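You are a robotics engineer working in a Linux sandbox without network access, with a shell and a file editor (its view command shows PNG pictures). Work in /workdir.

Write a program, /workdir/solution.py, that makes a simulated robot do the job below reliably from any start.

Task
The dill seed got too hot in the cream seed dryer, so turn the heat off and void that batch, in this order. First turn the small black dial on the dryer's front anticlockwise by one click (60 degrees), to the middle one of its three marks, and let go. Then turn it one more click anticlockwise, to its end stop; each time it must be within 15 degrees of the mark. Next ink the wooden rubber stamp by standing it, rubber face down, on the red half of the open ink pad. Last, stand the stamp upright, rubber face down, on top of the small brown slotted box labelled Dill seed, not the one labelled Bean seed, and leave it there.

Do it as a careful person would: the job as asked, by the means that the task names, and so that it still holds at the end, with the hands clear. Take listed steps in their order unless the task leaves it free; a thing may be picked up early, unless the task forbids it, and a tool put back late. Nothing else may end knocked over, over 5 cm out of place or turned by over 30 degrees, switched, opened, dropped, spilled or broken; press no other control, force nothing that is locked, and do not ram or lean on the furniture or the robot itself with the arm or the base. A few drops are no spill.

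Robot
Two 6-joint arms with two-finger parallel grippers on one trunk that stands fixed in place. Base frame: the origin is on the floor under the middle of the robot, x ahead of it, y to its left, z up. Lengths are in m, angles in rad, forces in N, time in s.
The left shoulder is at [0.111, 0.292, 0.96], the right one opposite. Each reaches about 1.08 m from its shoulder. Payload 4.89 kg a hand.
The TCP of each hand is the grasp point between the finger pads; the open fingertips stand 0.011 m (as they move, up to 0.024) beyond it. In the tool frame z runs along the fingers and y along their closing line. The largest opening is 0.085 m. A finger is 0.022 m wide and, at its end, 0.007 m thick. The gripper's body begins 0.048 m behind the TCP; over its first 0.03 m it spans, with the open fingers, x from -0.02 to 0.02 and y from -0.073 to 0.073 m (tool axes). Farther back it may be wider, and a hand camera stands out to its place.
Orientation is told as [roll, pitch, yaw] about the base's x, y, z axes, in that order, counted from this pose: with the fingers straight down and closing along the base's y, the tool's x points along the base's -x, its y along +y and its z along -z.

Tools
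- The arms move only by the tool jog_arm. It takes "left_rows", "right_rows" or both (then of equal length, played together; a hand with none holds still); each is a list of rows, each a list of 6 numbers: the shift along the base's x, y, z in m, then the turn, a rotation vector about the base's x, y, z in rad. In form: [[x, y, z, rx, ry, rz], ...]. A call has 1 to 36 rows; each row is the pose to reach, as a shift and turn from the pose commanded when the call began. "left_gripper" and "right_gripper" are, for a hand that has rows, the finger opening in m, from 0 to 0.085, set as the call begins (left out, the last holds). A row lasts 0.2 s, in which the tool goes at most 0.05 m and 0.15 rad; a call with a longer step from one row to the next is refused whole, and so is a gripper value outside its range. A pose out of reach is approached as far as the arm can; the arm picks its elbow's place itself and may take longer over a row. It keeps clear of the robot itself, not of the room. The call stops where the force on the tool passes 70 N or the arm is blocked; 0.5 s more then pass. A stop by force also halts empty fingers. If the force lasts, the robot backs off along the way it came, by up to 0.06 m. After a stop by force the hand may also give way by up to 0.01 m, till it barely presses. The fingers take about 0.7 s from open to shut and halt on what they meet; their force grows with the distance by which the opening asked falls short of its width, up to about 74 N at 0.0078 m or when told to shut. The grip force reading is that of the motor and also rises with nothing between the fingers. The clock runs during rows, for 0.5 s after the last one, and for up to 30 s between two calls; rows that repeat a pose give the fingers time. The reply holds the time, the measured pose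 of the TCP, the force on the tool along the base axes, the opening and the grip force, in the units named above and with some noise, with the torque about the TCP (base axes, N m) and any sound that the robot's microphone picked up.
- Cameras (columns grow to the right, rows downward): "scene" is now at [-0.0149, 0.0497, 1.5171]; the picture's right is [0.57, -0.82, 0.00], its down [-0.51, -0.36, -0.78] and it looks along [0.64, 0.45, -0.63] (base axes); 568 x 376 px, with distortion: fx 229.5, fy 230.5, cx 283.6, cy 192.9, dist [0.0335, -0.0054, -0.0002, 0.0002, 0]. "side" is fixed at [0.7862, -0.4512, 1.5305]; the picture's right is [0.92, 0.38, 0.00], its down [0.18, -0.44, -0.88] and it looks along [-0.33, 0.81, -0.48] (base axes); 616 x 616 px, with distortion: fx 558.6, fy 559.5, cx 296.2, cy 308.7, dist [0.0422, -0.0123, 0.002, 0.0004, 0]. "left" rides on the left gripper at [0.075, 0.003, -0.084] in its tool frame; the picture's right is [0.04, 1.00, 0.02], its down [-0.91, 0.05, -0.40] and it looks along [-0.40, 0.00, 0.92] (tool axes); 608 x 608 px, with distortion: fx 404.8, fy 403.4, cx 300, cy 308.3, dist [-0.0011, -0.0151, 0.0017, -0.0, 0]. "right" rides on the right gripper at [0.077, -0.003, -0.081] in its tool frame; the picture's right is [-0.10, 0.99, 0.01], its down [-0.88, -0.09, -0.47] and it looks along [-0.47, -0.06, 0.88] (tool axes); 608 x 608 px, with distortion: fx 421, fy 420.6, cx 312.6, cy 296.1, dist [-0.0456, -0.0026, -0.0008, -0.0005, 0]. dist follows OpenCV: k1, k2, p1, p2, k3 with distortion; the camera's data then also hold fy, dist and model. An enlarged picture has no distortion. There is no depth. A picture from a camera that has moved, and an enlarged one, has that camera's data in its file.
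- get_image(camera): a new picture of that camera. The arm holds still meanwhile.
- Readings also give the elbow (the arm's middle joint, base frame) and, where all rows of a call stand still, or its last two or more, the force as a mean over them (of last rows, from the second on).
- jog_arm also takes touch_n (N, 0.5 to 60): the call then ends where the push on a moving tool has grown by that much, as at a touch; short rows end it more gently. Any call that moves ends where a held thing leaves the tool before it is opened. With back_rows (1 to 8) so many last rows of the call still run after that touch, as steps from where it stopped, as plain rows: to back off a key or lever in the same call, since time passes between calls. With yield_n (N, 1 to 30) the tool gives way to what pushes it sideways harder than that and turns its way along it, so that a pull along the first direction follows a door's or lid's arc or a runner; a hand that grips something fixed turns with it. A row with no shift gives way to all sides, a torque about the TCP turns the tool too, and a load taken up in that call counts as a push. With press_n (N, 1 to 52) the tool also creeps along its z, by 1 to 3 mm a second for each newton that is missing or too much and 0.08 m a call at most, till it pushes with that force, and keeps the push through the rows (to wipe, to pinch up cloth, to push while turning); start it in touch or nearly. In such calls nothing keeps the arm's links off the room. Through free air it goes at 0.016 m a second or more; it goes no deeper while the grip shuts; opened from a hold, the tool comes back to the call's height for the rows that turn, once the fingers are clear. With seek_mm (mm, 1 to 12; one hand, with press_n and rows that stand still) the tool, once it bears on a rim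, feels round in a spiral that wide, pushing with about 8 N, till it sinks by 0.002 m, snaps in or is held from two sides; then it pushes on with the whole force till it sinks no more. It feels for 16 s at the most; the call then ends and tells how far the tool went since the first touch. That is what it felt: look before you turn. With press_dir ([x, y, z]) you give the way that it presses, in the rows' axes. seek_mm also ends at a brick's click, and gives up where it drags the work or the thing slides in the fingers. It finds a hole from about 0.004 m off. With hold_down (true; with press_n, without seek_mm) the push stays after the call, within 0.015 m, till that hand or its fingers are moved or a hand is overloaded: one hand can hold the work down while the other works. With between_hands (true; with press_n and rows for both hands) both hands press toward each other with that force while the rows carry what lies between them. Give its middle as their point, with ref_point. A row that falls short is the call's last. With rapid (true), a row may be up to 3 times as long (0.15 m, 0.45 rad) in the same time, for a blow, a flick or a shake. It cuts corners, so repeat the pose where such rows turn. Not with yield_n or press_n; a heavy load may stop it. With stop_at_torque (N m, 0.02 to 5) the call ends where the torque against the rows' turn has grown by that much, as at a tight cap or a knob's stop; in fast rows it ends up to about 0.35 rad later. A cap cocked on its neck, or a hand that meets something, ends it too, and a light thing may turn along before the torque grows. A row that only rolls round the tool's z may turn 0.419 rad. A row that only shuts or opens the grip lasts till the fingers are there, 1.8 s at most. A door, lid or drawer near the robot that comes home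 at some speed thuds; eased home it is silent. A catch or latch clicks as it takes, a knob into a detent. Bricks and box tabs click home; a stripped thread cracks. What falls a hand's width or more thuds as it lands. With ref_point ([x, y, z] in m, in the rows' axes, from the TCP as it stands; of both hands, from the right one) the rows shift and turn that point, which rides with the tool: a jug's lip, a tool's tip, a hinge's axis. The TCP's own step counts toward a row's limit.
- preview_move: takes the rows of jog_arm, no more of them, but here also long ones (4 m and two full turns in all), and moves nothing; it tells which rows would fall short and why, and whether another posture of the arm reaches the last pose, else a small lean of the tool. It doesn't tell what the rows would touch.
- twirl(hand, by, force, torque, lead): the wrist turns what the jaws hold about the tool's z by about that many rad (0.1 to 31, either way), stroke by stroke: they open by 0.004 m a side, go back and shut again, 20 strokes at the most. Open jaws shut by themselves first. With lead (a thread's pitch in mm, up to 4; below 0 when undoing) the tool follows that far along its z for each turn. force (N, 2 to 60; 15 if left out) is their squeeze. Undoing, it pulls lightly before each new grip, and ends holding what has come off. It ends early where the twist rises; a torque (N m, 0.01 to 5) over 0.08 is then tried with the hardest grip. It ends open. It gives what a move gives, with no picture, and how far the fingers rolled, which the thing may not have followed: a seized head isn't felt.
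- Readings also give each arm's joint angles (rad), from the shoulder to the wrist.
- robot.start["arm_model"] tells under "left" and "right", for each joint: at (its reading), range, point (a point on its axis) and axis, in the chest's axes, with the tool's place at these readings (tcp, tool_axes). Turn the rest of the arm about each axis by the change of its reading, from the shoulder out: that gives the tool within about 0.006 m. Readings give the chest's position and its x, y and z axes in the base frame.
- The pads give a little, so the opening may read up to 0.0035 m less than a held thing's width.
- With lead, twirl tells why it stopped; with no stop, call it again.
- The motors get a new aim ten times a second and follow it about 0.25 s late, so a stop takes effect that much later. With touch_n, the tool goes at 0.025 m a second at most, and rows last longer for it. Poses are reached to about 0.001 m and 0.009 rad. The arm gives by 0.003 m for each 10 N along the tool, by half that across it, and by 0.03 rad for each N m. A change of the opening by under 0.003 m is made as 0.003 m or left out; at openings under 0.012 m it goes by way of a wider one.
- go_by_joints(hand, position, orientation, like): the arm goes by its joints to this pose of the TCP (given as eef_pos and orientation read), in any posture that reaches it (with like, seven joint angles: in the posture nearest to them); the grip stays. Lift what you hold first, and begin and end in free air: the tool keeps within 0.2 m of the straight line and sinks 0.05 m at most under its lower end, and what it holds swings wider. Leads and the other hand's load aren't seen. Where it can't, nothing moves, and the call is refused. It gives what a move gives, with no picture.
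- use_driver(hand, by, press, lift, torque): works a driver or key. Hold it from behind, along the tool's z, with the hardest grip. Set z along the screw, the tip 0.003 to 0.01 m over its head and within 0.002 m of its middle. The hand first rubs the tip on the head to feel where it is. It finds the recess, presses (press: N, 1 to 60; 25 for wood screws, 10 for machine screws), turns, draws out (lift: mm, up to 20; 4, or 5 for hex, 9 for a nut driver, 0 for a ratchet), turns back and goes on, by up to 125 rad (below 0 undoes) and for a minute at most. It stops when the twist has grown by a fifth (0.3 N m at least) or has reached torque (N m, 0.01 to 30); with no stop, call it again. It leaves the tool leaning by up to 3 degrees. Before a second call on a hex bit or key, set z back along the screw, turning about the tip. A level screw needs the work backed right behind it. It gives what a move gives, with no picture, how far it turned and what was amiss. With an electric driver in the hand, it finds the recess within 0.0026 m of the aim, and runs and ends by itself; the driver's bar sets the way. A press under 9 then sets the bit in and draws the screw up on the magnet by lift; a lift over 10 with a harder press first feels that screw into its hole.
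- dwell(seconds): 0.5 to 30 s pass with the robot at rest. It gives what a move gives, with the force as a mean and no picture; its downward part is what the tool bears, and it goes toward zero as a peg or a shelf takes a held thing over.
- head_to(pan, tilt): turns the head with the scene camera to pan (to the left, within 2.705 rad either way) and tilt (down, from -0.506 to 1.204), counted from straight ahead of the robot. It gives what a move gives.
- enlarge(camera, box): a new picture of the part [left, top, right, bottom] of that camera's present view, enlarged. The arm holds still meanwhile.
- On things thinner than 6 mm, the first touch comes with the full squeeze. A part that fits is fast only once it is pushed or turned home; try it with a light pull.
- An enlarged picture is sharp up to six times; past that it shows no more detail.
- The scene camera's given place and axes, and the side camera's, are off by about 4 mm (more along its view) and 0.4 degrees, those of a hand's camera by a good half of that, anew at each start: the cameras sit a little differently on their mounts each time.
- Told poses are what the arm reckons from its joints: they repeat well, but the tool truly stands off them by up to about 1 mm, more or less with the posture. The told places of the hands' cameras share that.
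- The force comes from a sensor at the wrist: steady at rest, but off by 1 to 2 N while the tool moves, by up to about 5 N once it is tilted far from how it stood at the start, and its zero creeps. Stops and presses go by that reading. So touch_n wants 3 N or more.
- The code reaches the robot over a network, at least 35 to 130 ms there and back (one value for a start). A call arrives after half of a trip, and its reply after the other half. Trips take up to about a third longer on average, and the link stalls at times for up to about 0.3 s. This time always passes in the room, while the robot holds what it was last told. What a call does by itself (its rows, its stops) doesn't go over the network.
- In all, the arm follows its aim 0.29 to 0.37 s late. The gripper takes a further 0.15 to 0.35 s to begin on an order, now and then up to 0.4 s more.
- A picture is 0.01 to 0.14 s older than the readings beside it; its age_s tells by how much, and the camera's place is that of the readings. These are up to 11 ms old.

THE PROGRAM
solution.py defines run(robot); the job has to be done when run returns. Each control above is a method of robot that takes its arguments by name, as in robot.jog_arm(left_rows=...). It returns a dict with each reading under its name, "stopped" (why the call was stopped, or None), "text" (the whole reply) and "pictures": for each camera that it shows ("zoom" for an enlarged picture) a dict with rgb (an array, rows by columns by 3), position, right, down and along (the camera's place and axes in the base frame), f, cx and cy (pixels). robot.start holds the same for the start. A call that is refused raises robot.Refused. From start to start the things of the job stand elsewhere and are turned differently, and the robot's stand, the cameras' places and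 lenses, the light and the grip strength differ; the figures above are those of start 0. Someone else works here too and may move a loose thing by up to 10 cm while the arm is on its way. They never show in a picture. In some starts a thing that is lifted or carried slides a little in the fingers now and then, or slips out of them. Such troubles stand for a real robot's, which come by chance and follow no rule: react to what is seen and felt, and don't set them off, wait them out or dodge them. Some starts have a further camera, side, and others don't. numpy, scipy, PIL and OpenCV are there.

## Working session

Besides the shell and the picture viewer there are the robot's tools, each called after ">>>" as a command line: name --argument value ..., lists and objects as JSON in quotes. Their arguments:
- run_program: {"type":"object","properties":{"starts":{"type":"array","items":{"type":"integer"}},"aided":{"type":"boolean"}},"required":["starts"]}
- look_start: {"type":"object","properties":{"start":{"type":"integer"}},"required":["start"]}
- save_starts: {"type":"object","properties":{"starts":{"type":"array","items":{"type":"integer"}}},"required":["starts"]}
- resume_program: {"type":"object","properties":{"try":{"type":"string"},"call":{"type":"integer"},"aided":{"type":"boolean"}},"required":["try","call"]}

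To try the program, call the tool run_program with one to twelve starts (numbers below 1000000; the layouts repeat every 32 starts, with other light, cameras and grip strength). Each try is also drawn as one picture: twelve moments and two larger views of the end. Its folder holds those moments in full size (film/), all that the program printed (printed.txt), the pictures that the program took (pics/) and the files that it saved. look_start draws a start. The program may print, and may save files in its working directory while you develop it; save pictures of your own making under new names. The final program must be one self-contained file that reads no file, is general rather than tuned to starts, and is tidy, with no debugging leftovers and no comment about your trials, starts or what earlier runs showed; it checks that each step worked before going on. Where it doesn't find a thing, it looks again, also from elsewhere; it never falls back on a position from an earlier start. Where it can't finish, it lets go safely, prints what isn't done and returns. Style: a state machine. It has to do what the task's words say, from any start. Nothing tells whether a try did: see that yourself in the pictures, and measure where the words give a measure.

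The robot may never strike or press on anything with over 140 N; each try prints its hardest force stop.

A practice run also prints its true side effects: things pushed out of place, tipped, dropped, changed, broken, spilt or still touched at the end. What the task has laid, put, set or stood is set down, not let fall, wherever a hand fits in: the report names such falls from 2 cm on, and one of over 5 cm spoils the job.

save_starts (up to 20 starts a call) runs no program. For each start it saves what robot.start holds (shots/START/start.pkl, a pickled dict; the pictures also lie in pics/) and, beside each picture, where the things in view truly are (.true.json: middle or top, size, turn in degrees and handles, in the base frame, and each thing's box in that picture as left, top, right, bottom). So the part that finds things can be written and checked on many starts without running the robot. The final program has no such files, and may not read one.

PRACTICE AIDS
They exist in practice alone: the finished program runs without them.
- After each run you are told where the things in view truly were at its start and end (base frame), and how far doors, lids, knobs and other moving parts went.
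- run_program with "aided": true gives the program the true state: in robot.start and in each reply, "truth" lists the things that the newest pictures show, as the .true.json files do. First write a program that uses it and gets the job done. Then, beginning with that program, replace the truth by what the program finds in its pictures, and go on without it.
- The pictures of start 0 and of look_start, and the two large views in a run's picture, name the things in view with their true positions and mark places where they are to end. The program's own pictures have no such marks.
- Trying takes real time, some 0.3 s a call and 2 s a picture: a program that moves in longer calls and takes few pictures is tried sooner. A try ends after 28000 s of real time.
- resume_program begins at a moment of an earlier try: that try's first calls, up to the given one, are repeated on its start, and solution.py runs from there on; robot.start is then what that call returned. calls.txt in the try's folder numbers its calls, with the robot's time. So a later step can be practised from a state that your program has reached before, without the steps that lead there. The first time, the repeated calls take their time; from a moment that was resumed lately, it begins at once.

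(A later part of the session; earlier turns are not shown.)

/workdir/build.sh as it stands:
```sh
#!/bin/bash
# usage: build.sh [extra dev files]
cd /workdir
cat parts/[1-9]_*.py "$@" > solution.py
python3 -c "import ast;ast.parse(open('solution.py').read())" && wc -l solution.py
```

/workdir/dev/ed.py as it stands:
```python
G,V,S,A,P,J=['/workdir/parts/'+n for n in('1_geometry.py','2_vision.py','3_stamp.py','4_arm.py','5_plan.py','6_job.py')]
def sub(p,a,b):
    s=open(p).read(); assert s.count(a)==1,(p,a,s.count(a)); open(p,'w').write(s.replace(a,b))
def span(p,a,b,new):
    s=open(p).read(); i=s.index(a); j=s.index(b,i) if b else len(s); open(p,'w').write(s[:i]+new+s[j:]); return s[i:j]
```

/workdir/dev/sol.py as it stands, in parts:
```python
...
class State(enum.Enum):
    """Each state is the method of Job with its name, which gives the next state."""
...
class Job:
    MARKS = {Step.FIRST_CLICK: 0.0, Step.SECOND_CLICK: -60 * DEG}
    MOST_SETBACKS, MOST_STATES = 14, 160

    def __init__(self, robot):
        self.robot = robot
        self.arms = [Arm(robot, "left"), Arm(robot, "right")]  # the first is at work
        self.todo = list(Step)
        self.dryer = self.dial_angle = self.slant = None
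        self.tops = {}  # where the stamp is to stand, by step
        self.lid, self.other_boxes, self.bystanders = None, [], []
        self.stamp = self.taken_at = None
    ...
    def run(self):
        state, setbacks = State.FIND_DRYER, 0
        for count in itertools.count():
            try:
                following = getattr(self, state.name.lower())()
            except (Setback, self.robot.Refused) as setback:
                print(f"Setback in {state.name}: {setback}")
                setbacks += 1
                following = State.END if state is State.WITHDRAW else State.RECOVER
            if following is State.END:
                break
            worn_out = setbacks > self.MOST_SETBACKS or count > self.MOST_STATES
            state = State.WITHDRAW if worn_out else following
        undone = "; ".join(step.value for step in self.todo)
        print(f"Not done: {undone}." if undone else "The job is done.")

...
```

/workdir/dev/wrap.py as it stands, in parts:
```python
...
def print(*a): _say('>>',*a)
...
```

```bash
cd /workdir/dev && python3 - <<'E'
from ed import *
sub(J,'    MOST_SETBACKS, MOST_STATES = 14, 160\n','    MOST_SETBACKS, MOST_VAIN_SEARCHES, MOST_STATES = 14, 3, 160\n')
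sub(J,'state, setbacks = State.FIND_DRYER, 0','state, setbacks = State.FIND_DRYER, []')
sub(J,'                setbacks += 1\n','                setbacks.append(state)\n')
sub(J,'''            worn_out = setbacks > self.MOST_SETBACKS or count > self.MOST_STATES
''','''            worn_out = (len(setbacks) > self.MOST_SETBACKS or count > self.MOST_STATES
                        or setbacks.count(State.SURVEY_BENCH) > self.MOST_VAIN_SEARCHES)
''')
E
cd .. && ./build.sh dev/wrap.py; df -h /workdir | tail -1
```

```text
1692 solution.py
/dev/vda        252G  4.5G   77G   6% /
```

>>> run_program --starts '[184,185,186,187,188,189,190,191,192,208,211,212]'

```text
start 184: the program ran to its end; ended at 278 s after 107 calls; force stops 0; side effects: none; picture: runs/034_start184/film.png
truly, at the start (base frame, m): seed dryer heat dial middle [0.711, 0.36, 1.111], turned to 60.0 degrees (shut -60.0, open 60.0); rubber stamp middle [0.613, -0.269, 0.898], turned 143.0 degrees; ink pad top [0.683, -0.383, 0.873], turned -73.0 degrees; seed drying box middle [0.64, -0.097, 0.874], turned -114.0 degrees; seed dryer start key middle [0.726, 0.155, 1.111], slid to -0.0 (shut 0.0, open 0.003)
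truly, at the end (base frame, m): seed dryer heat dial middle [0.711, 0.36, 1.111], turned to -59.9 degrees (shut -60.0, open 60.0); rubber stamp middle [0.641, -0.096, 0.928], turned 67.0 degrees; ink pad top [0.683, -0.383, 0.873], turned -73.0 degrees; seed drying box middle [0.64, -0.097, 0.874], turned -114.0 degrees
truly, parts that move: seed dryer heat dial turns from -60 (shut) to 60 (open) degrees: 60 at the start, -59.9 to 60 on the way, -59.9 at the end; seed dryer start key slides from 0 (shut) to 3 (open) mm: -0 at the start, -0 to -0 on the way, -0 at the end; seed dryer door turns from 0 (shut) to 100 (open) degrees: 0 at the start, 0 to 0 on the way, 0 at the end; disc polisher start key slides from 0 (shut) to 3 (open) mm: -0 at the start, -0 to -0 on the way, -0 at the end; disc polisher lid turns from 0 (shut) to 95 (open) degrees: -0 at the start, -0 to -0 on the way, -0 at the end; tape eraser erase key slides from 0 (shut) to 3 (open) mm: -0 at the start, -0 to -0 on the way, -0 at the end; badge press arm turns from 0 (shut) to 32 (open) degrees: -0 at the start, -0 to -0 on the way, -0 at the end
The job is done. cpu 127

start 185: the program ran to its end; ended at 273 s after 105 calls; force stops 0; side effects: none; picture: runs/034_start185/film.png
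truly, at the start (base frame, m): seed dryer heat dial middle [0.746, 0.377, 1.113], turned to 60.0 degrees (shut -60.0, open 60.0); rubber stamp middle [0.773, -0.195, 0.9], turned -27.0 degrees; ink pad top [0.683, -0.352, 0.875], turned -108.0 degrees; seed drying box middle [0.763, -0.102, 0.876], turned -178.0 degrees; seed dryer start key middle [0.764, 0.173, 1.113], slid to -0.0 (shut 0.0, open 0.003)
truly, at the end (base frame, m): seed dryer heat dial middle [0.746, 0.377, 1.113], turned to -59.7 degrees (shut -60.0, open 60.0); rubber stamp middle [0.762, -0.1, 0.93], turned -178.0 degrees; ink pad top [0.683, -0.352, 0.875], turned -108.0 degrees; seed drying box middle [0.764, -0.101, 0.876], turned -178.0 degrees
truly, parts that move: seed dryer heat dial turns from -60 (shut) to 60 (open) degrees: 60 at the start, -59.7 to 60 on the way, -59.7 at the end; seed dryer start key slides from 0 (shut) to 3 (open) mm: -0 at the start, -0 to -0 on the way, -0 at the end; seed dryer door turns from 0 (shut) to 100 (open) degrees: 0 at the start, 0 to 0 on the way, 0 at the end; disc polisher start key slides from 0 (shut) to 3 (open) mm: -0 at the start, -0 to -0 on the way, -0 at the end; disc polisher lid turns from 0 (shut) to 95 (open) degrees: -0 at the start, -0 to -0 on the way, -0 at the end; tape eraser erase key slides from 0 (shut) to 3 (open) mm: -0 at the start, -0 to -0 on the way, -0 at the end; badge press arm turns from 0 (shut) to 32 (open) degrees: -0 at the start, -0 to -0 on the way, -0 at the end
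The job is done. cpu 122

start 186: the program ran to its end; ended at 271 s after 106 calls; force stops 0; side effects: none; picture: runs/034_start186/film.png
truly, at the start (base frame, m): seed dryer heat dial middle [0.736, 0.365, 1.109], turned to 60.0 degrees (shut -60.0, open 60.0); rubber stamp middle [0.665, -0.198, 0.896], turned -25.0 degrees; ink pad top [0.699, -0.329, 0.871], turned -139.0 degrees; seed drying box middle [0.709, -0.078, 0.872], turned -171.0 degrees; seed dryer start key middle [0.75, 0.16, 1.109], slid to -0.0 (shut 0.0, open 0.003)
truly, at the end (base frame, m): seed dryer heat dial middle [0.736, 0.365, 1.109], turned to -60.0 degrees (shut -60.0, open 60.0); rubber stamp middle [0.71, -0.077, 0.926], turned 9.0 degrees; ink pad top [0.699, -0.329, 0.871], turned -139.0 degrees; seed drying box middle [0.711, -0.077, 0.872], turned -171.0 degrees
truly, parts that move: seed dryer heat dial turns from -60 (shut) to 60 (open) degrees: 60 at the start, -60 to 60 on the way, -60 at the end; seed dryer start key slides from 0 (shut) to 3 (open) mm: -0 at the start, -0 to -0 on the way, -0 at the end; seed dryer door turns from 0 (shut) to 100 (open) degrees: 0 at the start, 0 to 0 on the way, 0 at the end; disc polisher start key slides from 0 (shut) to 3 (open) mm: -0 at the start, -0 to -0 on the way, -0 at the end; disc polisher lid turns from 0 (shut) to 95 (open) degrees: -0 at the start, -0 to -0 on the way, -0 at the end; tape eraser erase key slides from 0 (shut) to 3 (open) mm: -0 at the start, -0 to -0 on the way, -0 at the end; badge press arm turns from 0 (shut) to 32 (open) degrees: -0 at the start, -0 to -0 on the way, -0 at the end
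The job is done. cpu 123

start 187: the program ran to its end; ended at 277 s after 103 calls; force stops 0; side effects: none; picture: runs/034_start187/film.png
truly, at the start (base frame, m): seed dryer heat dial middle [0.265, 0.779, 1.119], turned to 60.0 degrees (shut -60.0, open 60.0); rubber stamp middle [0.609, 0.349, 0.906], turned 56.0 degrees; ink pad top [0.685, 0.22, 0.881], turned 116.0 degrees; seed drying box middle [0.523, 0.388, 0.882], turned 23.0 degrees; seed dryer start key middle [0.406, 0.63, 1.119], slid to -0.0 (shut 0.0, open 0.003)
truly, at the end (base frame, m): seed dryer heat dial middle [0.265, 0.779, 1.119], turned to -59.9 degrees (shut -60.0, open 60.0); rubber stamp middle [0.524, 0.388, 0.936], turned -157.0 degrees; ink pad top [0.685, 0.22, 0.881], turned 116.0 degrees; seed drying box middle [0.523, 0.388, 0.882], turned 23.0 degrees; seed dryer start key middle [0.406, 0.63, 1.119], slid to -0.0 (shut 0.0, open 0.003); seed dryer door middle [0.348, 0.709, 0.979], turned to 0.0 degrees (shut 0.0, open 100.0); seed dryer middle [0.448, 0.801, 1.009], turned -48.0 degrees; seed drying box middle [0.425, 0.486, 0.882], turned -48.0 degrees
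truly, parts that move: seed dryer heat dial turns from -60 (shut) to 60 (open) degrees: 60 at the start, -59.9 to 60 on the way, -59.9 at the end; seed dryer start key slides from 0 (shut) to 3 (open) mm: -0 at the start, -0 to -0 on the way, -0 at the end; seed dryer door turns from 0 (shut) to 100 (open) degrees: 0 at the start, 0 to 0 on the way, 0 at the end; disc polisher start key slides from 0 (shut) to 3 (open) mm: -0 at the start, -0 to -0 on the way, -0 at the end; disc polisher lid turns from 0 (shut) to 95 (open) degrees: -0 at the start, -0 to -0 on the way, -0 at the end; tape eraser erase key slides from 0 (shut) to 3 (open) mm: -0 at the start, -0 to -0 on the way, -0 at the end; badge press arm turns from 0 (shut) to 32 (open) degrees: -0 at the start, -0 to -0 on the way, -0 at the end
The job is done. cpu 125

start 188: the program ran to its end; ended at 269 s after 105 calls; force stops 0; side effects: none; picture: runs/034_start188/film.png
truly, at the start (base frame, m): seed dryer heat dial middle [0.714, 0.43, 1.105], turned to 60.0 degrees (shut -60.0, open 60.0); rubber stamp middle [0.687, -0.145, 0.892], turned 103.0 degrees; ink pad top [0.622, -0.299, 0.867], turned -47.0 degrees; seed drying box middle [0.597, -0.104, 0.868], turned -23.0 degrees; seed dryer start key middle [0.721, 0.225, 1.105], slid to -0.0 (shut 0.0, open 0.003)
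truly, at the end (base frame, m): seed dryer heat dial middle [0.714, 0.43, 1.105], turned to -59.8 degrees (shut -60.0, open 60.0); rubber stamp middle [0.597, -0.103, 0.922], turned 156.0 degrees; ink pad top [0.622, -0.299, 0.867], turned -47.0 degrees; seed drying box middle [0.597, -0.104, 0.868], turned -23.0 degrees
truly, parts that move: seed dryer heat dial turns from -60 (shut) to 60 (open) degrees: 60 at the start, -59.8 to 60 on the way, -59.8 at the end; seed dryer start key slides from 0 (shut) to 3 (open) mm: -0 at the start, -0 to -0 on the way, -0 at the end; seed dryer door turns from 0 (shut) to 100 (open) degrees: 0 at the start, 0 to 0 on the way, 0 at the end; disc polisher start key slides from 0 (shut) to 3 (open) mm: -0 at the start, -0 to -0 on the way, -0 at the end; disc polisher lid turns from 0 (shut) to 95 (open) degrees: -0 at the start, -0 to -0 on the way, -0 at the end; tape eraser erase key slides from 0 (shut) to 3 (open) mm: -0 at the start, -0 to -0 on the way, -0 at the end; badge press arm turns from 0 (shut) to 32 (open) degrees: -0 at the start, -0 to -0 on the way, -0 at the end
The job is done. cpu 121

start 189: the program ran to its end; ended at 296 s after 112 calls; force stops 0; side effects: none; picture: runs/034_start189/film.png
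truly, at the start (base frame, m): seed dryer heat dial middle [0.771, 0.283, 1.122], turned to 60.0 degrees (shut -60.0, open 60.0); rubber stamp middle [0.599, -0.299, 0.909], turned -113.0 degrees; ink pad top [0.672, -0.452, 0.884], turned -45.0 degrees; seed drying box middle [0.69, -0.171, 0.885], turned 73.0 degrees; seed dryer start key middle [0.763, 0.078, 1.122], slid to -0.0 (shut 0.0, open 0.003)
truly, at the end (base frame, m): seed dryer heat dial middle [0.771, 0.283, 1.122], turned to -60.0 degrees (shut -60.0, open 60.0); rubber stamp middle [0.689, -0.173, 0.939], turned -107.0 degrees; ink pad top [0.672, -0.452, 0.884], turned -45.0 degrees; seed drying box middle [0.69, -0.171, 0.885], turned 73.0 degrees
truly, parts that move: seed dryer heat dial turns from -60 (shut) to 60 (open) degrees: 60 at the start, -60 to 60 on the way, -60 at the end; seed dryer start key slides from 0 (shut) to 3 (open) mm: -0 at the start, -0 to -0 on the way, -0 at the end; seed dryer door turns from 0 (shut) to 100 (open) degrees: 0 at the start, 0 to 0 on the way, 0 at the end; disc polisher start key slides from 0 (shut) to 3 (open) mm: -0 at the start, -0 to -0 on the way, -0 at the end; disc polisher lid turns from 0 (shut) to 95 (open) degrees: -0 at the start, -0 to -0 on the way, -0 at the end; tape eraser erase key slides from 0 (shut) to 3 (open) mm: -0 at the start, -0 to -0 on the way, -0 at the end; badge press arm turns from 0 (shut) to 32 (open) degrees: -0 at the start, -0 to -0 on the way, -0 at the end
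The job is done. cpu 128

start 190: the program ran to its end; ended at 298 s after 111 calls; force stops 0; side effects: none; picture: runs/034_start190/film.png
truly, at the start (base frame, m): seed dryer heat dial middle [0.75, -0.264, 1.108], turned to 60.0 degrees (shut -60.0, open 60.0); rubber stamp middle [0.309, -0.566, 0.895], turned 115.0 degrees; ink pad top [0.188, -0.716, 0.87], turned -164.0 degrees; seed drying box middle [0.364, -0.5, 0.871], turned 121.0 degrees; seed dryer start key middle [0.608, -0.412, 1.108], slid to -0.0 (shut 0.0, open 0.003)
truly, at the end (base frame, m): seed dryer heat dial middle [0.75, -0.264, 1.108], turned to -60.0 degrees (shut -60.0, open 60.0); rubber stamp middle [0.363, -0.498, 0.925], turned 122.0 degrees; ink pad top [0.188, -0.716, 0.87], turned -164.0 degrees; seed drying box middle [0.364, -0.5, 0.871], turned 121.0 degrees; seed dryer start key middle [0.608, -0.412, 1.108], slid to -0.0 (shut 0.0, open 0.003); disc polisher start key middle [0.476, -0.663, 0.898], slid to -0.0 (shut 0.0, open 0.003)
truly, parts that move: seed dryer heat dial turns from -60 (shut) to 60 (open) degrees: 60 at the start, -60 to 60 on the way, -60 at the end; seed dryer start key slides from 0 (shut) to 3 (open) mm: -0 at the start, -0 to -0 on the way, -0 at the end; disc polisher start key slides from 0 (shut) to 3 (open) mm: -0 at the start, -0 to -0 on the way, -0 at the end; seed dryer door turns from 0 (shut) to 100 (open) degrees: 0 at the start, 0 to 0 on the way, 0 at the end; disc polisher lid turns from 0 (shut) to 95 (open) degrees: -0 at the start, -0 to -0 on the way, -0 at the end; tape eraser erase key slides from 0 (shut) to 3 (open) mm: -0 at the start, -0 to -0 on the way, -0 at the end; badge press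 arm turns from 0 (shut) to 32 (open) degrees: -0 at the start, -0 to -0 on the way, -0 at the end
The job is done. cpu 125

start 191: the program ran to its end; ended at 273 s after 103 calls; force stops 0; side effects: none; picture: runs/034_start191/film.png
truly, at the start (base frame, m): seed dryer heat dial middle [0.785, -0.23, 1.102], turned to 60.0 degrees (shut -60.0, open 60.0); rubber stamp middle [0.348, -0.628, 0.889], turned 148.0 degrees; ink pad top [0.307, -0.776, 0.864], turned 7.0 degrees; seed drying box middle [0.423, -0.543, 0.865], turned -137.0 degrees
truly, at the end (base frame, m): seed dryer heat dial middle [0.785, -0.23, 1.102], turned to -59.7 degrees (shut -60.0, open 60.0); rubber stamp middle [0.423, -0.544, 0.919], turned -135.0 degrees; ink pad top [0.307, -0.776, 0.865], turned 7.0 degrees; seed drying box middle [0.423, -0.543, 0.865], turned -137.0 degrees; seed dryer start key middle [0.655, -0.389, 1.102], slid to -0.0 (shut 0.0, open 0.003); disc polisher start key middle [0.544, -0.649, 0.893], slid to -0.0 (shut 0.0, open 0.003)
truly, parts that move: seed dryer heat dial turns from -60 (shut) to 60 (open) degrees: 60 at the start, -59.7 to 60 on the way, -59.7 at the end; seed dryer start key slides from 0 (shut) to 3 (open) mm: -0 at the start, -0 to -0 on the way, -0 at the end; disc polisher start key slides from 0 (shut) to 3 (open) mm: -0 at the start, -0 to -0 on the way, -0 at the end; seed dryer door turns from 0 (shut) to 100 (open) degrees: 0 at the start, 0 to 0 on the way, 0 at the end; disc polisher lid turns from 0 (shut) to 95 (open) degrees: -0 at the start, -0 to -0 on the way, -0 at the end; tape eraser erase key slides from 0 (shut) to 3 (open) mm: -0 at the start, -0 to -0 on the way, -0 at the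 end; badge press arm turns from 0 (shut) to 32 (open) degrees: -0 at the start, -0 to -0 on the way, -0 at the end
The job is done. cpu 124

start 192: the program ran to its end; ended at 284 s after 107 calls; force stops 0; side effects: none; picture: runs/034_start192/film.png
truly, at the start (base frame, m): seed dryer heat dial middle [0.318, 0.793, 1.112], turned to 60.0 degrees (shut -60.0, open 60.0); rubber stamp middle [0.62, 0.302, 0.899], turned -43.0 degrees; ink pad top [0.745, 0.149, 0.874], turned -39.0 degrees; seed drying box middle [0.631, 0.423, 0.875], turned 79.0 degrees; seed dryer start key middle [0.46, 0.646, 1.112], slid to -0.0 (shut 0.0, open 0.003)
truly, at the end (base frame, m): seed dryer heat dial middle [0.317, 0.793, 1.112], turned to -59.8 degrees (shut -60.0, open 60.0); rubber stamp middle [0.63, 0.423, 0.929], turned -102.0 degrees; ink pad top [0.745, 0.149, 0.874], turned -39.0 degrees; seed drying box middle [0.631, 0.423, 0.875], turned 79.0 degrees; seed dryer start key middle [0.46, 0.646, 1.112], slid to -0.0 (shut 0.0, open 0.003); seed dryer door middle [0.401, 0.724, 0.972], turned to 0.0 degrees (shut 0.0, open 100.0); seed dryer middle [0.499, 0.818, 1.002], turned -47.0 degrees; seed drying box middle [0.481, 0.502, 0.875], turned -47.0 degrees
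truly, parts that move: seed dryer heat dial turns from -60 (shut) to 60 (open) degrees: 60 at the start, -59.8 to 60 on the way, -59.8 at the end; seed dryer start key slides from 0 (shut) to 3 (open) mm: -0 at the start, -0 to -0 on the way, -0 at the end; seed dryer door turns from 0 (shut) to 100 (open) degrees: 0 at the start, 0 to 0 on the way, 0 at the end; disc polisher start key slides from 0 (shut) to 3 (open) mm: -0 at the start, -0 to -0 on the way, -0 at the end; disc polisher lid turns from 0 (shut) to 95 (open) degrees: -0 at the start, -0 to -0 on the way, -0 at the end; tape eraser erase key slides from 0 (shut) to 3 (open) mm: -0 at the start, -0 to -0 on the way, -0 at the end; badge press arm turns from 0 (shut) to 32 (open) degrees: -0 at the start, -0 to -0 on the way, -0 at the end
The job is done. cpu 123

start 208: the program ran to its end; ended at 285 s after 108 calls; force stops 0; side effects: none; picture: runs/034_start208/film.png
truly, at the start (base frame, m): seed dryer heat dial middle [0.252, 0.777, 1.108], turned to 60.0 degrees (shut -60.0, open 60.0); rubber stamp middle [0.631, 0.35, 0.895], turned 35.0 degrees; ink pad top [0.677, 0.177, 0.87], turned 41.0 degrees; seed drying box middle [0.546, 0.41, 0.871], turned -73.0 degrees; seed dryer start key middle [0.395, 0.63, 1.108], slid to -0.0 (shut 0.0, open 0.003)
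truly, at the end (base frame, m): seed dryer heat dial middle [0.252, 0.777, 1.108], turned to -59.7 degrees (shut -60.0, open 60.0); rubber stamp middle [0.546, 0.408, 0.925], turned 106.0 degrees; ink pad top [0.677, 0.177, 0.87], turned 41.0 degrees; seed drying box middle [0.548, 0.411, 0.871], turned -73.0 degrees; seed dryer start key middle [0.395, 0.63, 1.108], slid to -0.0 (shut 0.0, open 0.003); seed dryer door middle [0.336, 0.708, 0.968], turned to 0.0 degrees (shut 0.0, open 100.0); seed dryer middle [0.434, 0.802, 0.998], turned -47.0 degrees; seed drying box middle [0.416, 0.486, 0.871], turned -47.0 degrees
truly, parts that move: seed dryer heat dial turns from -60 (shut) to 60 (open) degrees: 60 at the start, -59.7 to 60 on the way, -59.7 at the end; seed dryer start key slides from 0 (shut) to 3 (open) mm: -0 at the start, -0 to -0 on the way, -0 at the end; seed dryer door turns from 0 (shut) to 100 (open) degrees: 0 at the start, 0 to 0 on the way, 0 at the end; disc polisher start key slides from 0 (shut) to 3 (open) mm: -0 at the start, -0 to -0 on the way, -0 at the end; disc polisher lid turns from 0 (shut) to 95 (open) degrees: -0 at the start, -0 to -0 on the way, -0 at the end; tape eraser erase key slides from 0 (shut) to 3 (open) mm: -0 at the start, -0 to -0 on the way, -0 at the end; badge press arm turns from 0 (shut) to 32 (open) degrees: -0 at the start, -0 to -0 on the way, -0 at the end
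The job is done. cpu 125

start 211: the program ran to its end; ended at 292 s after 109 calls; force stops 0; side effects: none; picture: runs/034_start211/film.png
truly, at the start (base frame, m): seed dryer heat dial middle [0.274, 0.84, 1.106], turned to 60.0 degrees (shut -60.0, open 60.0); rubber stamp middle [0.677, 0.442, 0.893], turned 156.0 degrees; ink pad top [0.699, 0.201, 0.868], turned -34.0 degrees; seed drying box middle [0.578, 0.509, 0.869], turned 148.0 degrees; seed dryer start key middle [0.422, 0.698, 1.106], slid to -0.0 (shut 0.0, open 0.003)
truly, at the end (base frame, m): seed dryer heat dial middle [0.274, 0.84, 1.106], turned to -59.8 degrees (shut -60.0, open 60.0); rubber stamp middle [0.579, 0.509, 0.923], turned 147.0 degrees; ink pad top [0.699, 0.201, 0.868], turned -34.0 degrees; seed drying box middle [0.579, 0.509, 0.869], turned 148.0 degrees; seed dryer start key middle [0.422, 0.698, 1.106], slid to -0.0 (shut 0.0, open 0.003); seed dryer door middle [0.36, 0.774, 0.966], turned to 0.0 degrees (shut 0.0, open 100.0); seed drying box middle [0.448, 0.555, 0.869], turned -45.0 degrees; seed dryer middle [0.455, 0.871, 0.996], turned -45.0 degrees
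truly, parts that move: seed dryer heat dial turns from -60 (shut) to 60 (open) degrees: 60 at the start, -59.8 to 60 on the way, -59.8 at the end; seed dryer start key slides from 0 (shut) to 3 (open) mm: -0 at the start, -0 to -0 on the way, -0 at the end; seed dryer door turns from 0 (shut) to 100 (open) degrees: 0 at the start, 0 to 0 on the way, 0 at the end; disc polisher start key slides from 0 (shut) to 3 (open) mm: -0 at the start, -0 to -0 on the way, -0 at the end; disc polisher lid turns from 0 (shut) to 95 (open) degrees: -0 at the start, -0 to -0 on the way, -0 at the end; tape eraser erase key slides from 0 (shut) to 3 (open) mm: -0 at the start, -0 to -0 on the way, -0 at the end; badge press arm turns from 0 (shut) to 32 (open) degrees: -0 at the start, -0 to -0 on the way, -0 at the end
The job is done. cpu 130

start 212: the program ran to its end; ended at 297 s after 111 calls; force stops 0; side effects: none; picture: runs/034_start212/film.png
truly, at the start (base frame, m): seed dryer heat dial middle [0.654, 0.491, 1.119], turned to 60.0 degrees (shut -60.0, open 60.0); rubber stamp middle [0.613, -0.091, 0.906], turned -71.0 degrees; ink pad top [0.695, -0.257, 0.881], turned 53.0 degrees; seed drying box middle [0.709, 0.027, 0.882], turned 36.0 degrees; seed dryer start key middle [0.684, 0.289, 1.119], slid to -0.0 (shut 0.0, open 0.003)
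truly, at the end (base frame, m): seed dryer heat dial middle [0.654, 0.491, 1.119], turned to -60.0 degrees (shut -60.0, open 60.0); rubber stamp middle [0.708, 0.026, 0.936], turned -142.0 degrees; ink pad top [0.695, -0.258, 0.881], turned 53.0 degrees; seed drying box middle [0.709, 0.027, 0.882], turned 36.0 degrees; seed dryer start key middle [0.684, 0.289, 1.119], slid to -0.0 (shut 0.0, open 0.003)
truly, parts that move: seed dryer heat dial turns from -60 (shut) to 60 (open) degrees: 60 at the start, -60 to 60 on the way, -60 at the end; seed dryer start key slides from 0 (shut) to 3 (open) mm: -0 at the start, -0 to -0 on the way, -0 at the end; seed dryer door turns from 0 (shut) to 100 (open) degrees: 0 at the start, 0 to 0 on the way, 0 at the end; disc polisher start key slides from 0 (shut) to 3 (open) mm: -0 at the start, -0 to -0 on the way, -0 at the end; disc polisher lid turns from 0 (shut) to 95 (open) degrees: -0 at the start, -0 to -0 on the way, -0 at the end; tape eraser erase key slides from 0 (shut) to 3 (open) mm: -0 at the start, -0 to -0 on the way, -0 at the end; badge press arm turns from 0 (shut) to 32 (open) degrees: -0 at the start, -0 to -0 on the way, -0 at the end
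The job is done. cpu 131
```

```bash
cd /workdir && mkdir -p dev/parts_run034 && cp parts/* dev/parts_run034/ && cat > dev/t_margins.py <<'E'
import sys,glob,re
for f in sorted(sum((glob.glob(f'/workdir/runs/{r}_*/trace.txt') for r in sys.argv[1:]),[])):
    t=open(f).read()
    g=lambda p:[float(x) for x in re.findall(p,t)]
    print(f.split('/')[3][4:],'panel',g(r'find_panel #\d+ \(([-\d.]+)'),'cam',g(r'camera_offset.*\], ([\d.]+)\)'),'dial',g(r'fit_dial #\d+ \(([\d.]+)')[-1:],
      'stamp',min(g(r'find_stamp #\d+ \(([-\d.]+)')),'inpl',min(g(r'stamp_in_place #\d+ \(\w+, ([-\d.]+)')),'top',min(g(r'spot_target #\d+ \(\w+, ([-\d.]+)')),
      ''.join(x[0] for x in re.findall(r'read_label #\d+ (\w+)',t)),'by',[len(eval(x)) for x in re.findall(r'find_bystanders #\d+ \(\d+, (.*)\) ',t)],'SB',t.count('Setback'),'slid',t.count('has slid'),'F',t.count('False'))
E
python3 dev/t_margins.py 034
```

```text
start184 panel [0.79] cam [0.86, 0.84] dial [0.76] stamp 0.56 inpl 0.55 top 0.76 BD by [0] SB 0 slid 0 F 0
start185 panel [0.71] cam [0.81, 0.82] dial [0.76] stamp 0.5 inpl 0.54 top 0.79 DB by [1] SB 0 slid 0 F 0
start186 panel [0.42, 0.91] cam [0.82, 0.79] dial [0.74] stamp 0.51 inpl 0.59 top 0.81 BD by [0] SB 0 slid 0 F 0
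start187 panel [0.82] cam [0.78] dial [0.71] stamp 0.49 inpl 0.57 top 0.82 BD by [0] SB 0 slid 0 F 0
start188 panel [0.67] cam [0.88, 0.83] dial [0.73] stamp 0.52 inpl 0.53 top 0.81 DB by [2] SB 0 slid 0 F 0
start189 panel [0.36, 0.92] cam [0.8, 0.83] dial [0.74] stamp 0.5 inpl 0.49 top 0.81 DB by [0] SB 0 slid 0 F 0
start190 panel [0.91] cam [0.86, 0.87] dial [0.76] stamp 0.51 inpl 0.63 top 0.42 BD by [1] SB 0 slid 0 F 2
start191 panel [0.91] cam [0.88, 0.86] dial [0.76] stamp 0.51 inpl 0.52 top 0.83 DB by [0] SB 0 slid 0 F 0
start192 panel [0.76] cam [0.86] dial [0.75] stamp 0.53 inpl 0.55 top 0.81 DB by [1] SB 0 slid 0 F 0
start208 panel [0.82] cam [0.69, 0.72] dial [0.65] stamp 0.56 inpl 0.55 top 0.75 DB by [1] SB 0 slid 0 F 0
start211 panel [0.83] cam [0.85] dial [0.73] stamp 0.49 inpl 0.56 top 0.84 DB by [2] SB 0 slid 0 F 0
start212 panel [0.84] cam [0.87, 0.88] dial [0.77] stamp 0.53 inpl 0.54 top 0.8 BD by [2] SB 0 slid 0 F 0
```

View /workdir/runs/034_start208/film.png

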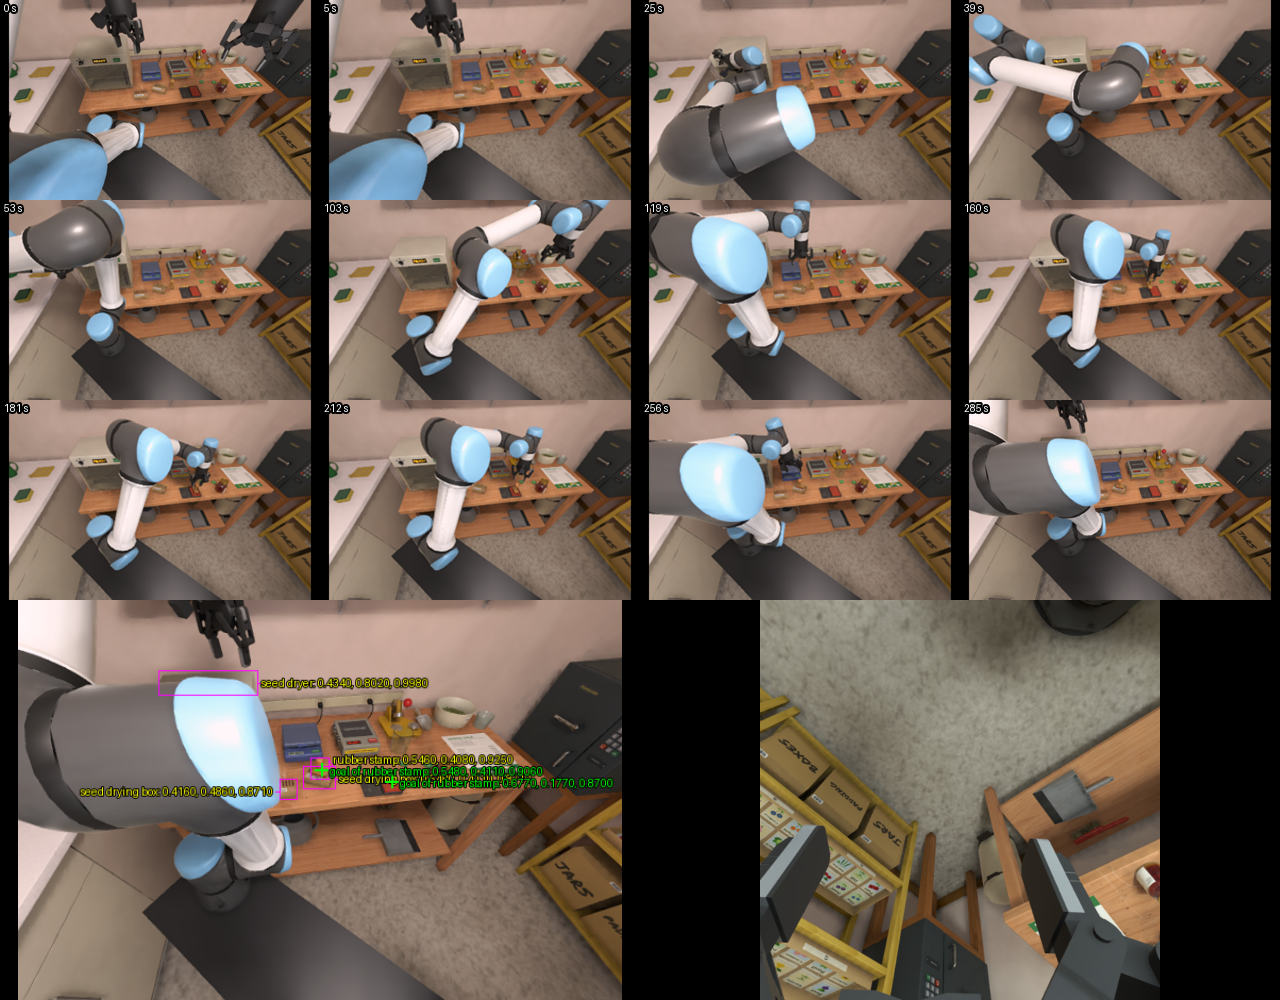

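```bash
cd /workdir && sed -n '/^PICK_STAMP/,$p' runs/034_start190/trace.txt | tr -s ' ' | cut -c1-120 | head -60
```

```text
PICK_STAMP #61 right t 125.7 op 0.0852 0.1 F [ 0.2 0.5 -0.5]
 plan_pick #61 ('right', [0.0, -0.0, -81.0]) 0.6s
 stamp_in_place #63 (True, 0.64, 'at [0.309, -0.566, 0.917] tilt 1 yaw 114')
 stamp_in_place #65 (True, 0.66, 'at [0.309, -0.566, 0.915] tilt 1 yaw 114')
CARRY_STAMP #66 right t 149.3 op 0.0312 25.1 F [0.1 0.7 0.4]
CHECK_LOAD #67 right t 153.9 op 0.0312 25.0 F [ 0.2 1.3 -0.9]
 slide_in #68 ('steady', 'at [0.239, -0.651, 0.965] tilt 0 yaw 161') 2.6s
CARRY_STAMP #68 right t 153.9 op 0.0312 25.0 F [ 0.2 1.3 -0.9]
CHECK_LOAD #69 right t 159.8 op 0.0312 25.0 F [ 0.3 0.9 -0.6]
 slide_in #70 ('steady', 'at [0.188, -0.716, 0.965] tilt 0 yaw -164') 2.6s
FIND_TARGET #70 right t 159.8 op 0.0312 25.0 F [ 0.3 0.9 -0.6]
 find_tops #71 ('pad', [(0.78, [0.188, -0.716, 0.87])]) 1.3s
 spot_target #71 (True, 0.78, [0.188, -0.716, 0.87])
STAND_STAMP #71 right t 159.8 op 0.0312 25.0 F [ 0.3 0.9 -0.6]
 stop: stopped in row 27 (right hand): the force on the tool changed by as much as was asked; the
 find_tops #74 ('pad', []) 1.4s
 spot_target #74 (True, 0.65, [0.187, -0.716, 0.87])
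CHECK_STAMP #76 right t 177.5 op 0.0524 0.0 F [ 0.3 0.7 -1. ]
 find_stamp #82 (0.66, 'at [0.188, -0.717, 0.93] tilt 2 yaw 15') 9.2s
 find_tops #82 ('pad', [(0.73, [0.187, -0.716, 0.87])]) 3.9s
 spot_target #82 (True, 0.73, [0.187, -0.715, 0.87])
>> Done: ink the stamp on the pad.
PICK_STAMP #82 right t 186.5 op 0.0852 0.1 F [ 0.5 0.8 -0.8]
 plan_pick #82 ('right', [0.0, -0.0, -15.0]) 0.5s
 stamp_in_place #84 (True, 0.63, 'at [0.189, -0.718, 0.929] tilt 2 yaw 15')
 stamp_in_place #86 (True, 0.7, 'at [0.188, -0.716, 0.929] tilt 1 yaw 16')
CARRY_STAMP #87 right t 211.6 op 0.0304 28.7 F [0.4 1. 0.1]
CHECK_LOAD #88 right t 216.0 op 0.0304 28.5 F [-0.3 0. -0.8]
 slide_in #89 ('steady', 'at [0.258, -0.63, 0.964] tilt 0 yaw -14') 2.7s
CARRY_STAMP #89 right t 216.0 op 0.0304 28.5 F [-0.3 0. -0.8]
CHECK_LOAD #90 right t 222.6 op 0.0304 28.1 F [-0.8 0.5 -1.2]
 slide_in #91 ('steady', 'at [0.329, -0.543, 0.965] tilt 0 yaw -44') 2.5s
CARRY_STAMP #91 right t 222.6 op 0.0304 28.1 F [-0.8 0.5 -1.2]
CHECK_LOAD #92 right t 227.9 op 0.0304 28.6 F [-0.1 -0.2 -0.8]
 slide_in #93 ('steady', 'at [0.363, -0.499, 0.964] tilt 0 yaw -59') 3.0s
FIND_TARGET #93 right t 227.9 op 0.0304 28.6 F [-0.1 -0.2 -0.8]
 find_tops #94 ('box', [(0.93, [0.464, -0.436, 0.886])]) 2.3s
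 spot_target #94 (False, 0.5, [0.363, -0.499, 0.886])
 find_tops #96 ('box', [(0.89, [0.463, -0.437, 0.886])]) 2.2s
 spot_target #96 (False, 0.42, [0.363, -0.499, 0.886])
 find_tops #98 ('box', [(0.88, [0.464, -0.437, 0.886]), (0.86, [0.363, -0.499, 0.886])]) 1.9s
 spot_target #98 (True, 0.86, [0.363, -0.499, 0.886])
STAND_STAMP #98 right t 246.6 op 0.0304 28.1 F [ 0.5 0.6 -1.5]
 stop: stopped in row 17 (right hand): the force on the tool changed by as much as was asked; the
 find_tops #101 ('box', [(0.89, [0.464, -0.436, 0.886])]) 1.9s
 spot_target #101 (True, 0.66, [0.363, -0.499, 0.886])
CHECK_STAMP #103 right t 263.3 op 0.052 0.1 F [ 0.5 0.4 -1.4]
 find_stamp #109 (0.51, 'at [0.362, -0.498, 0.947] tilt 2 yaw 120') 13.9s
 find_tops #109 ('box', [(0.95, [0.464, -0.437, 0.886]), (0.79, [0.363, -0.499, 0.886])]) 5.4s
 spot_target #109 (True, 0.79, [0.363, -0.499, 0.886])
>> Done: stand the stamp on the Dill seed box.
WITHDRAW #109 right t 272.0 op 0.0852 0.1 F [ 0. 0.2 -1. ]
>> The job is done.
```

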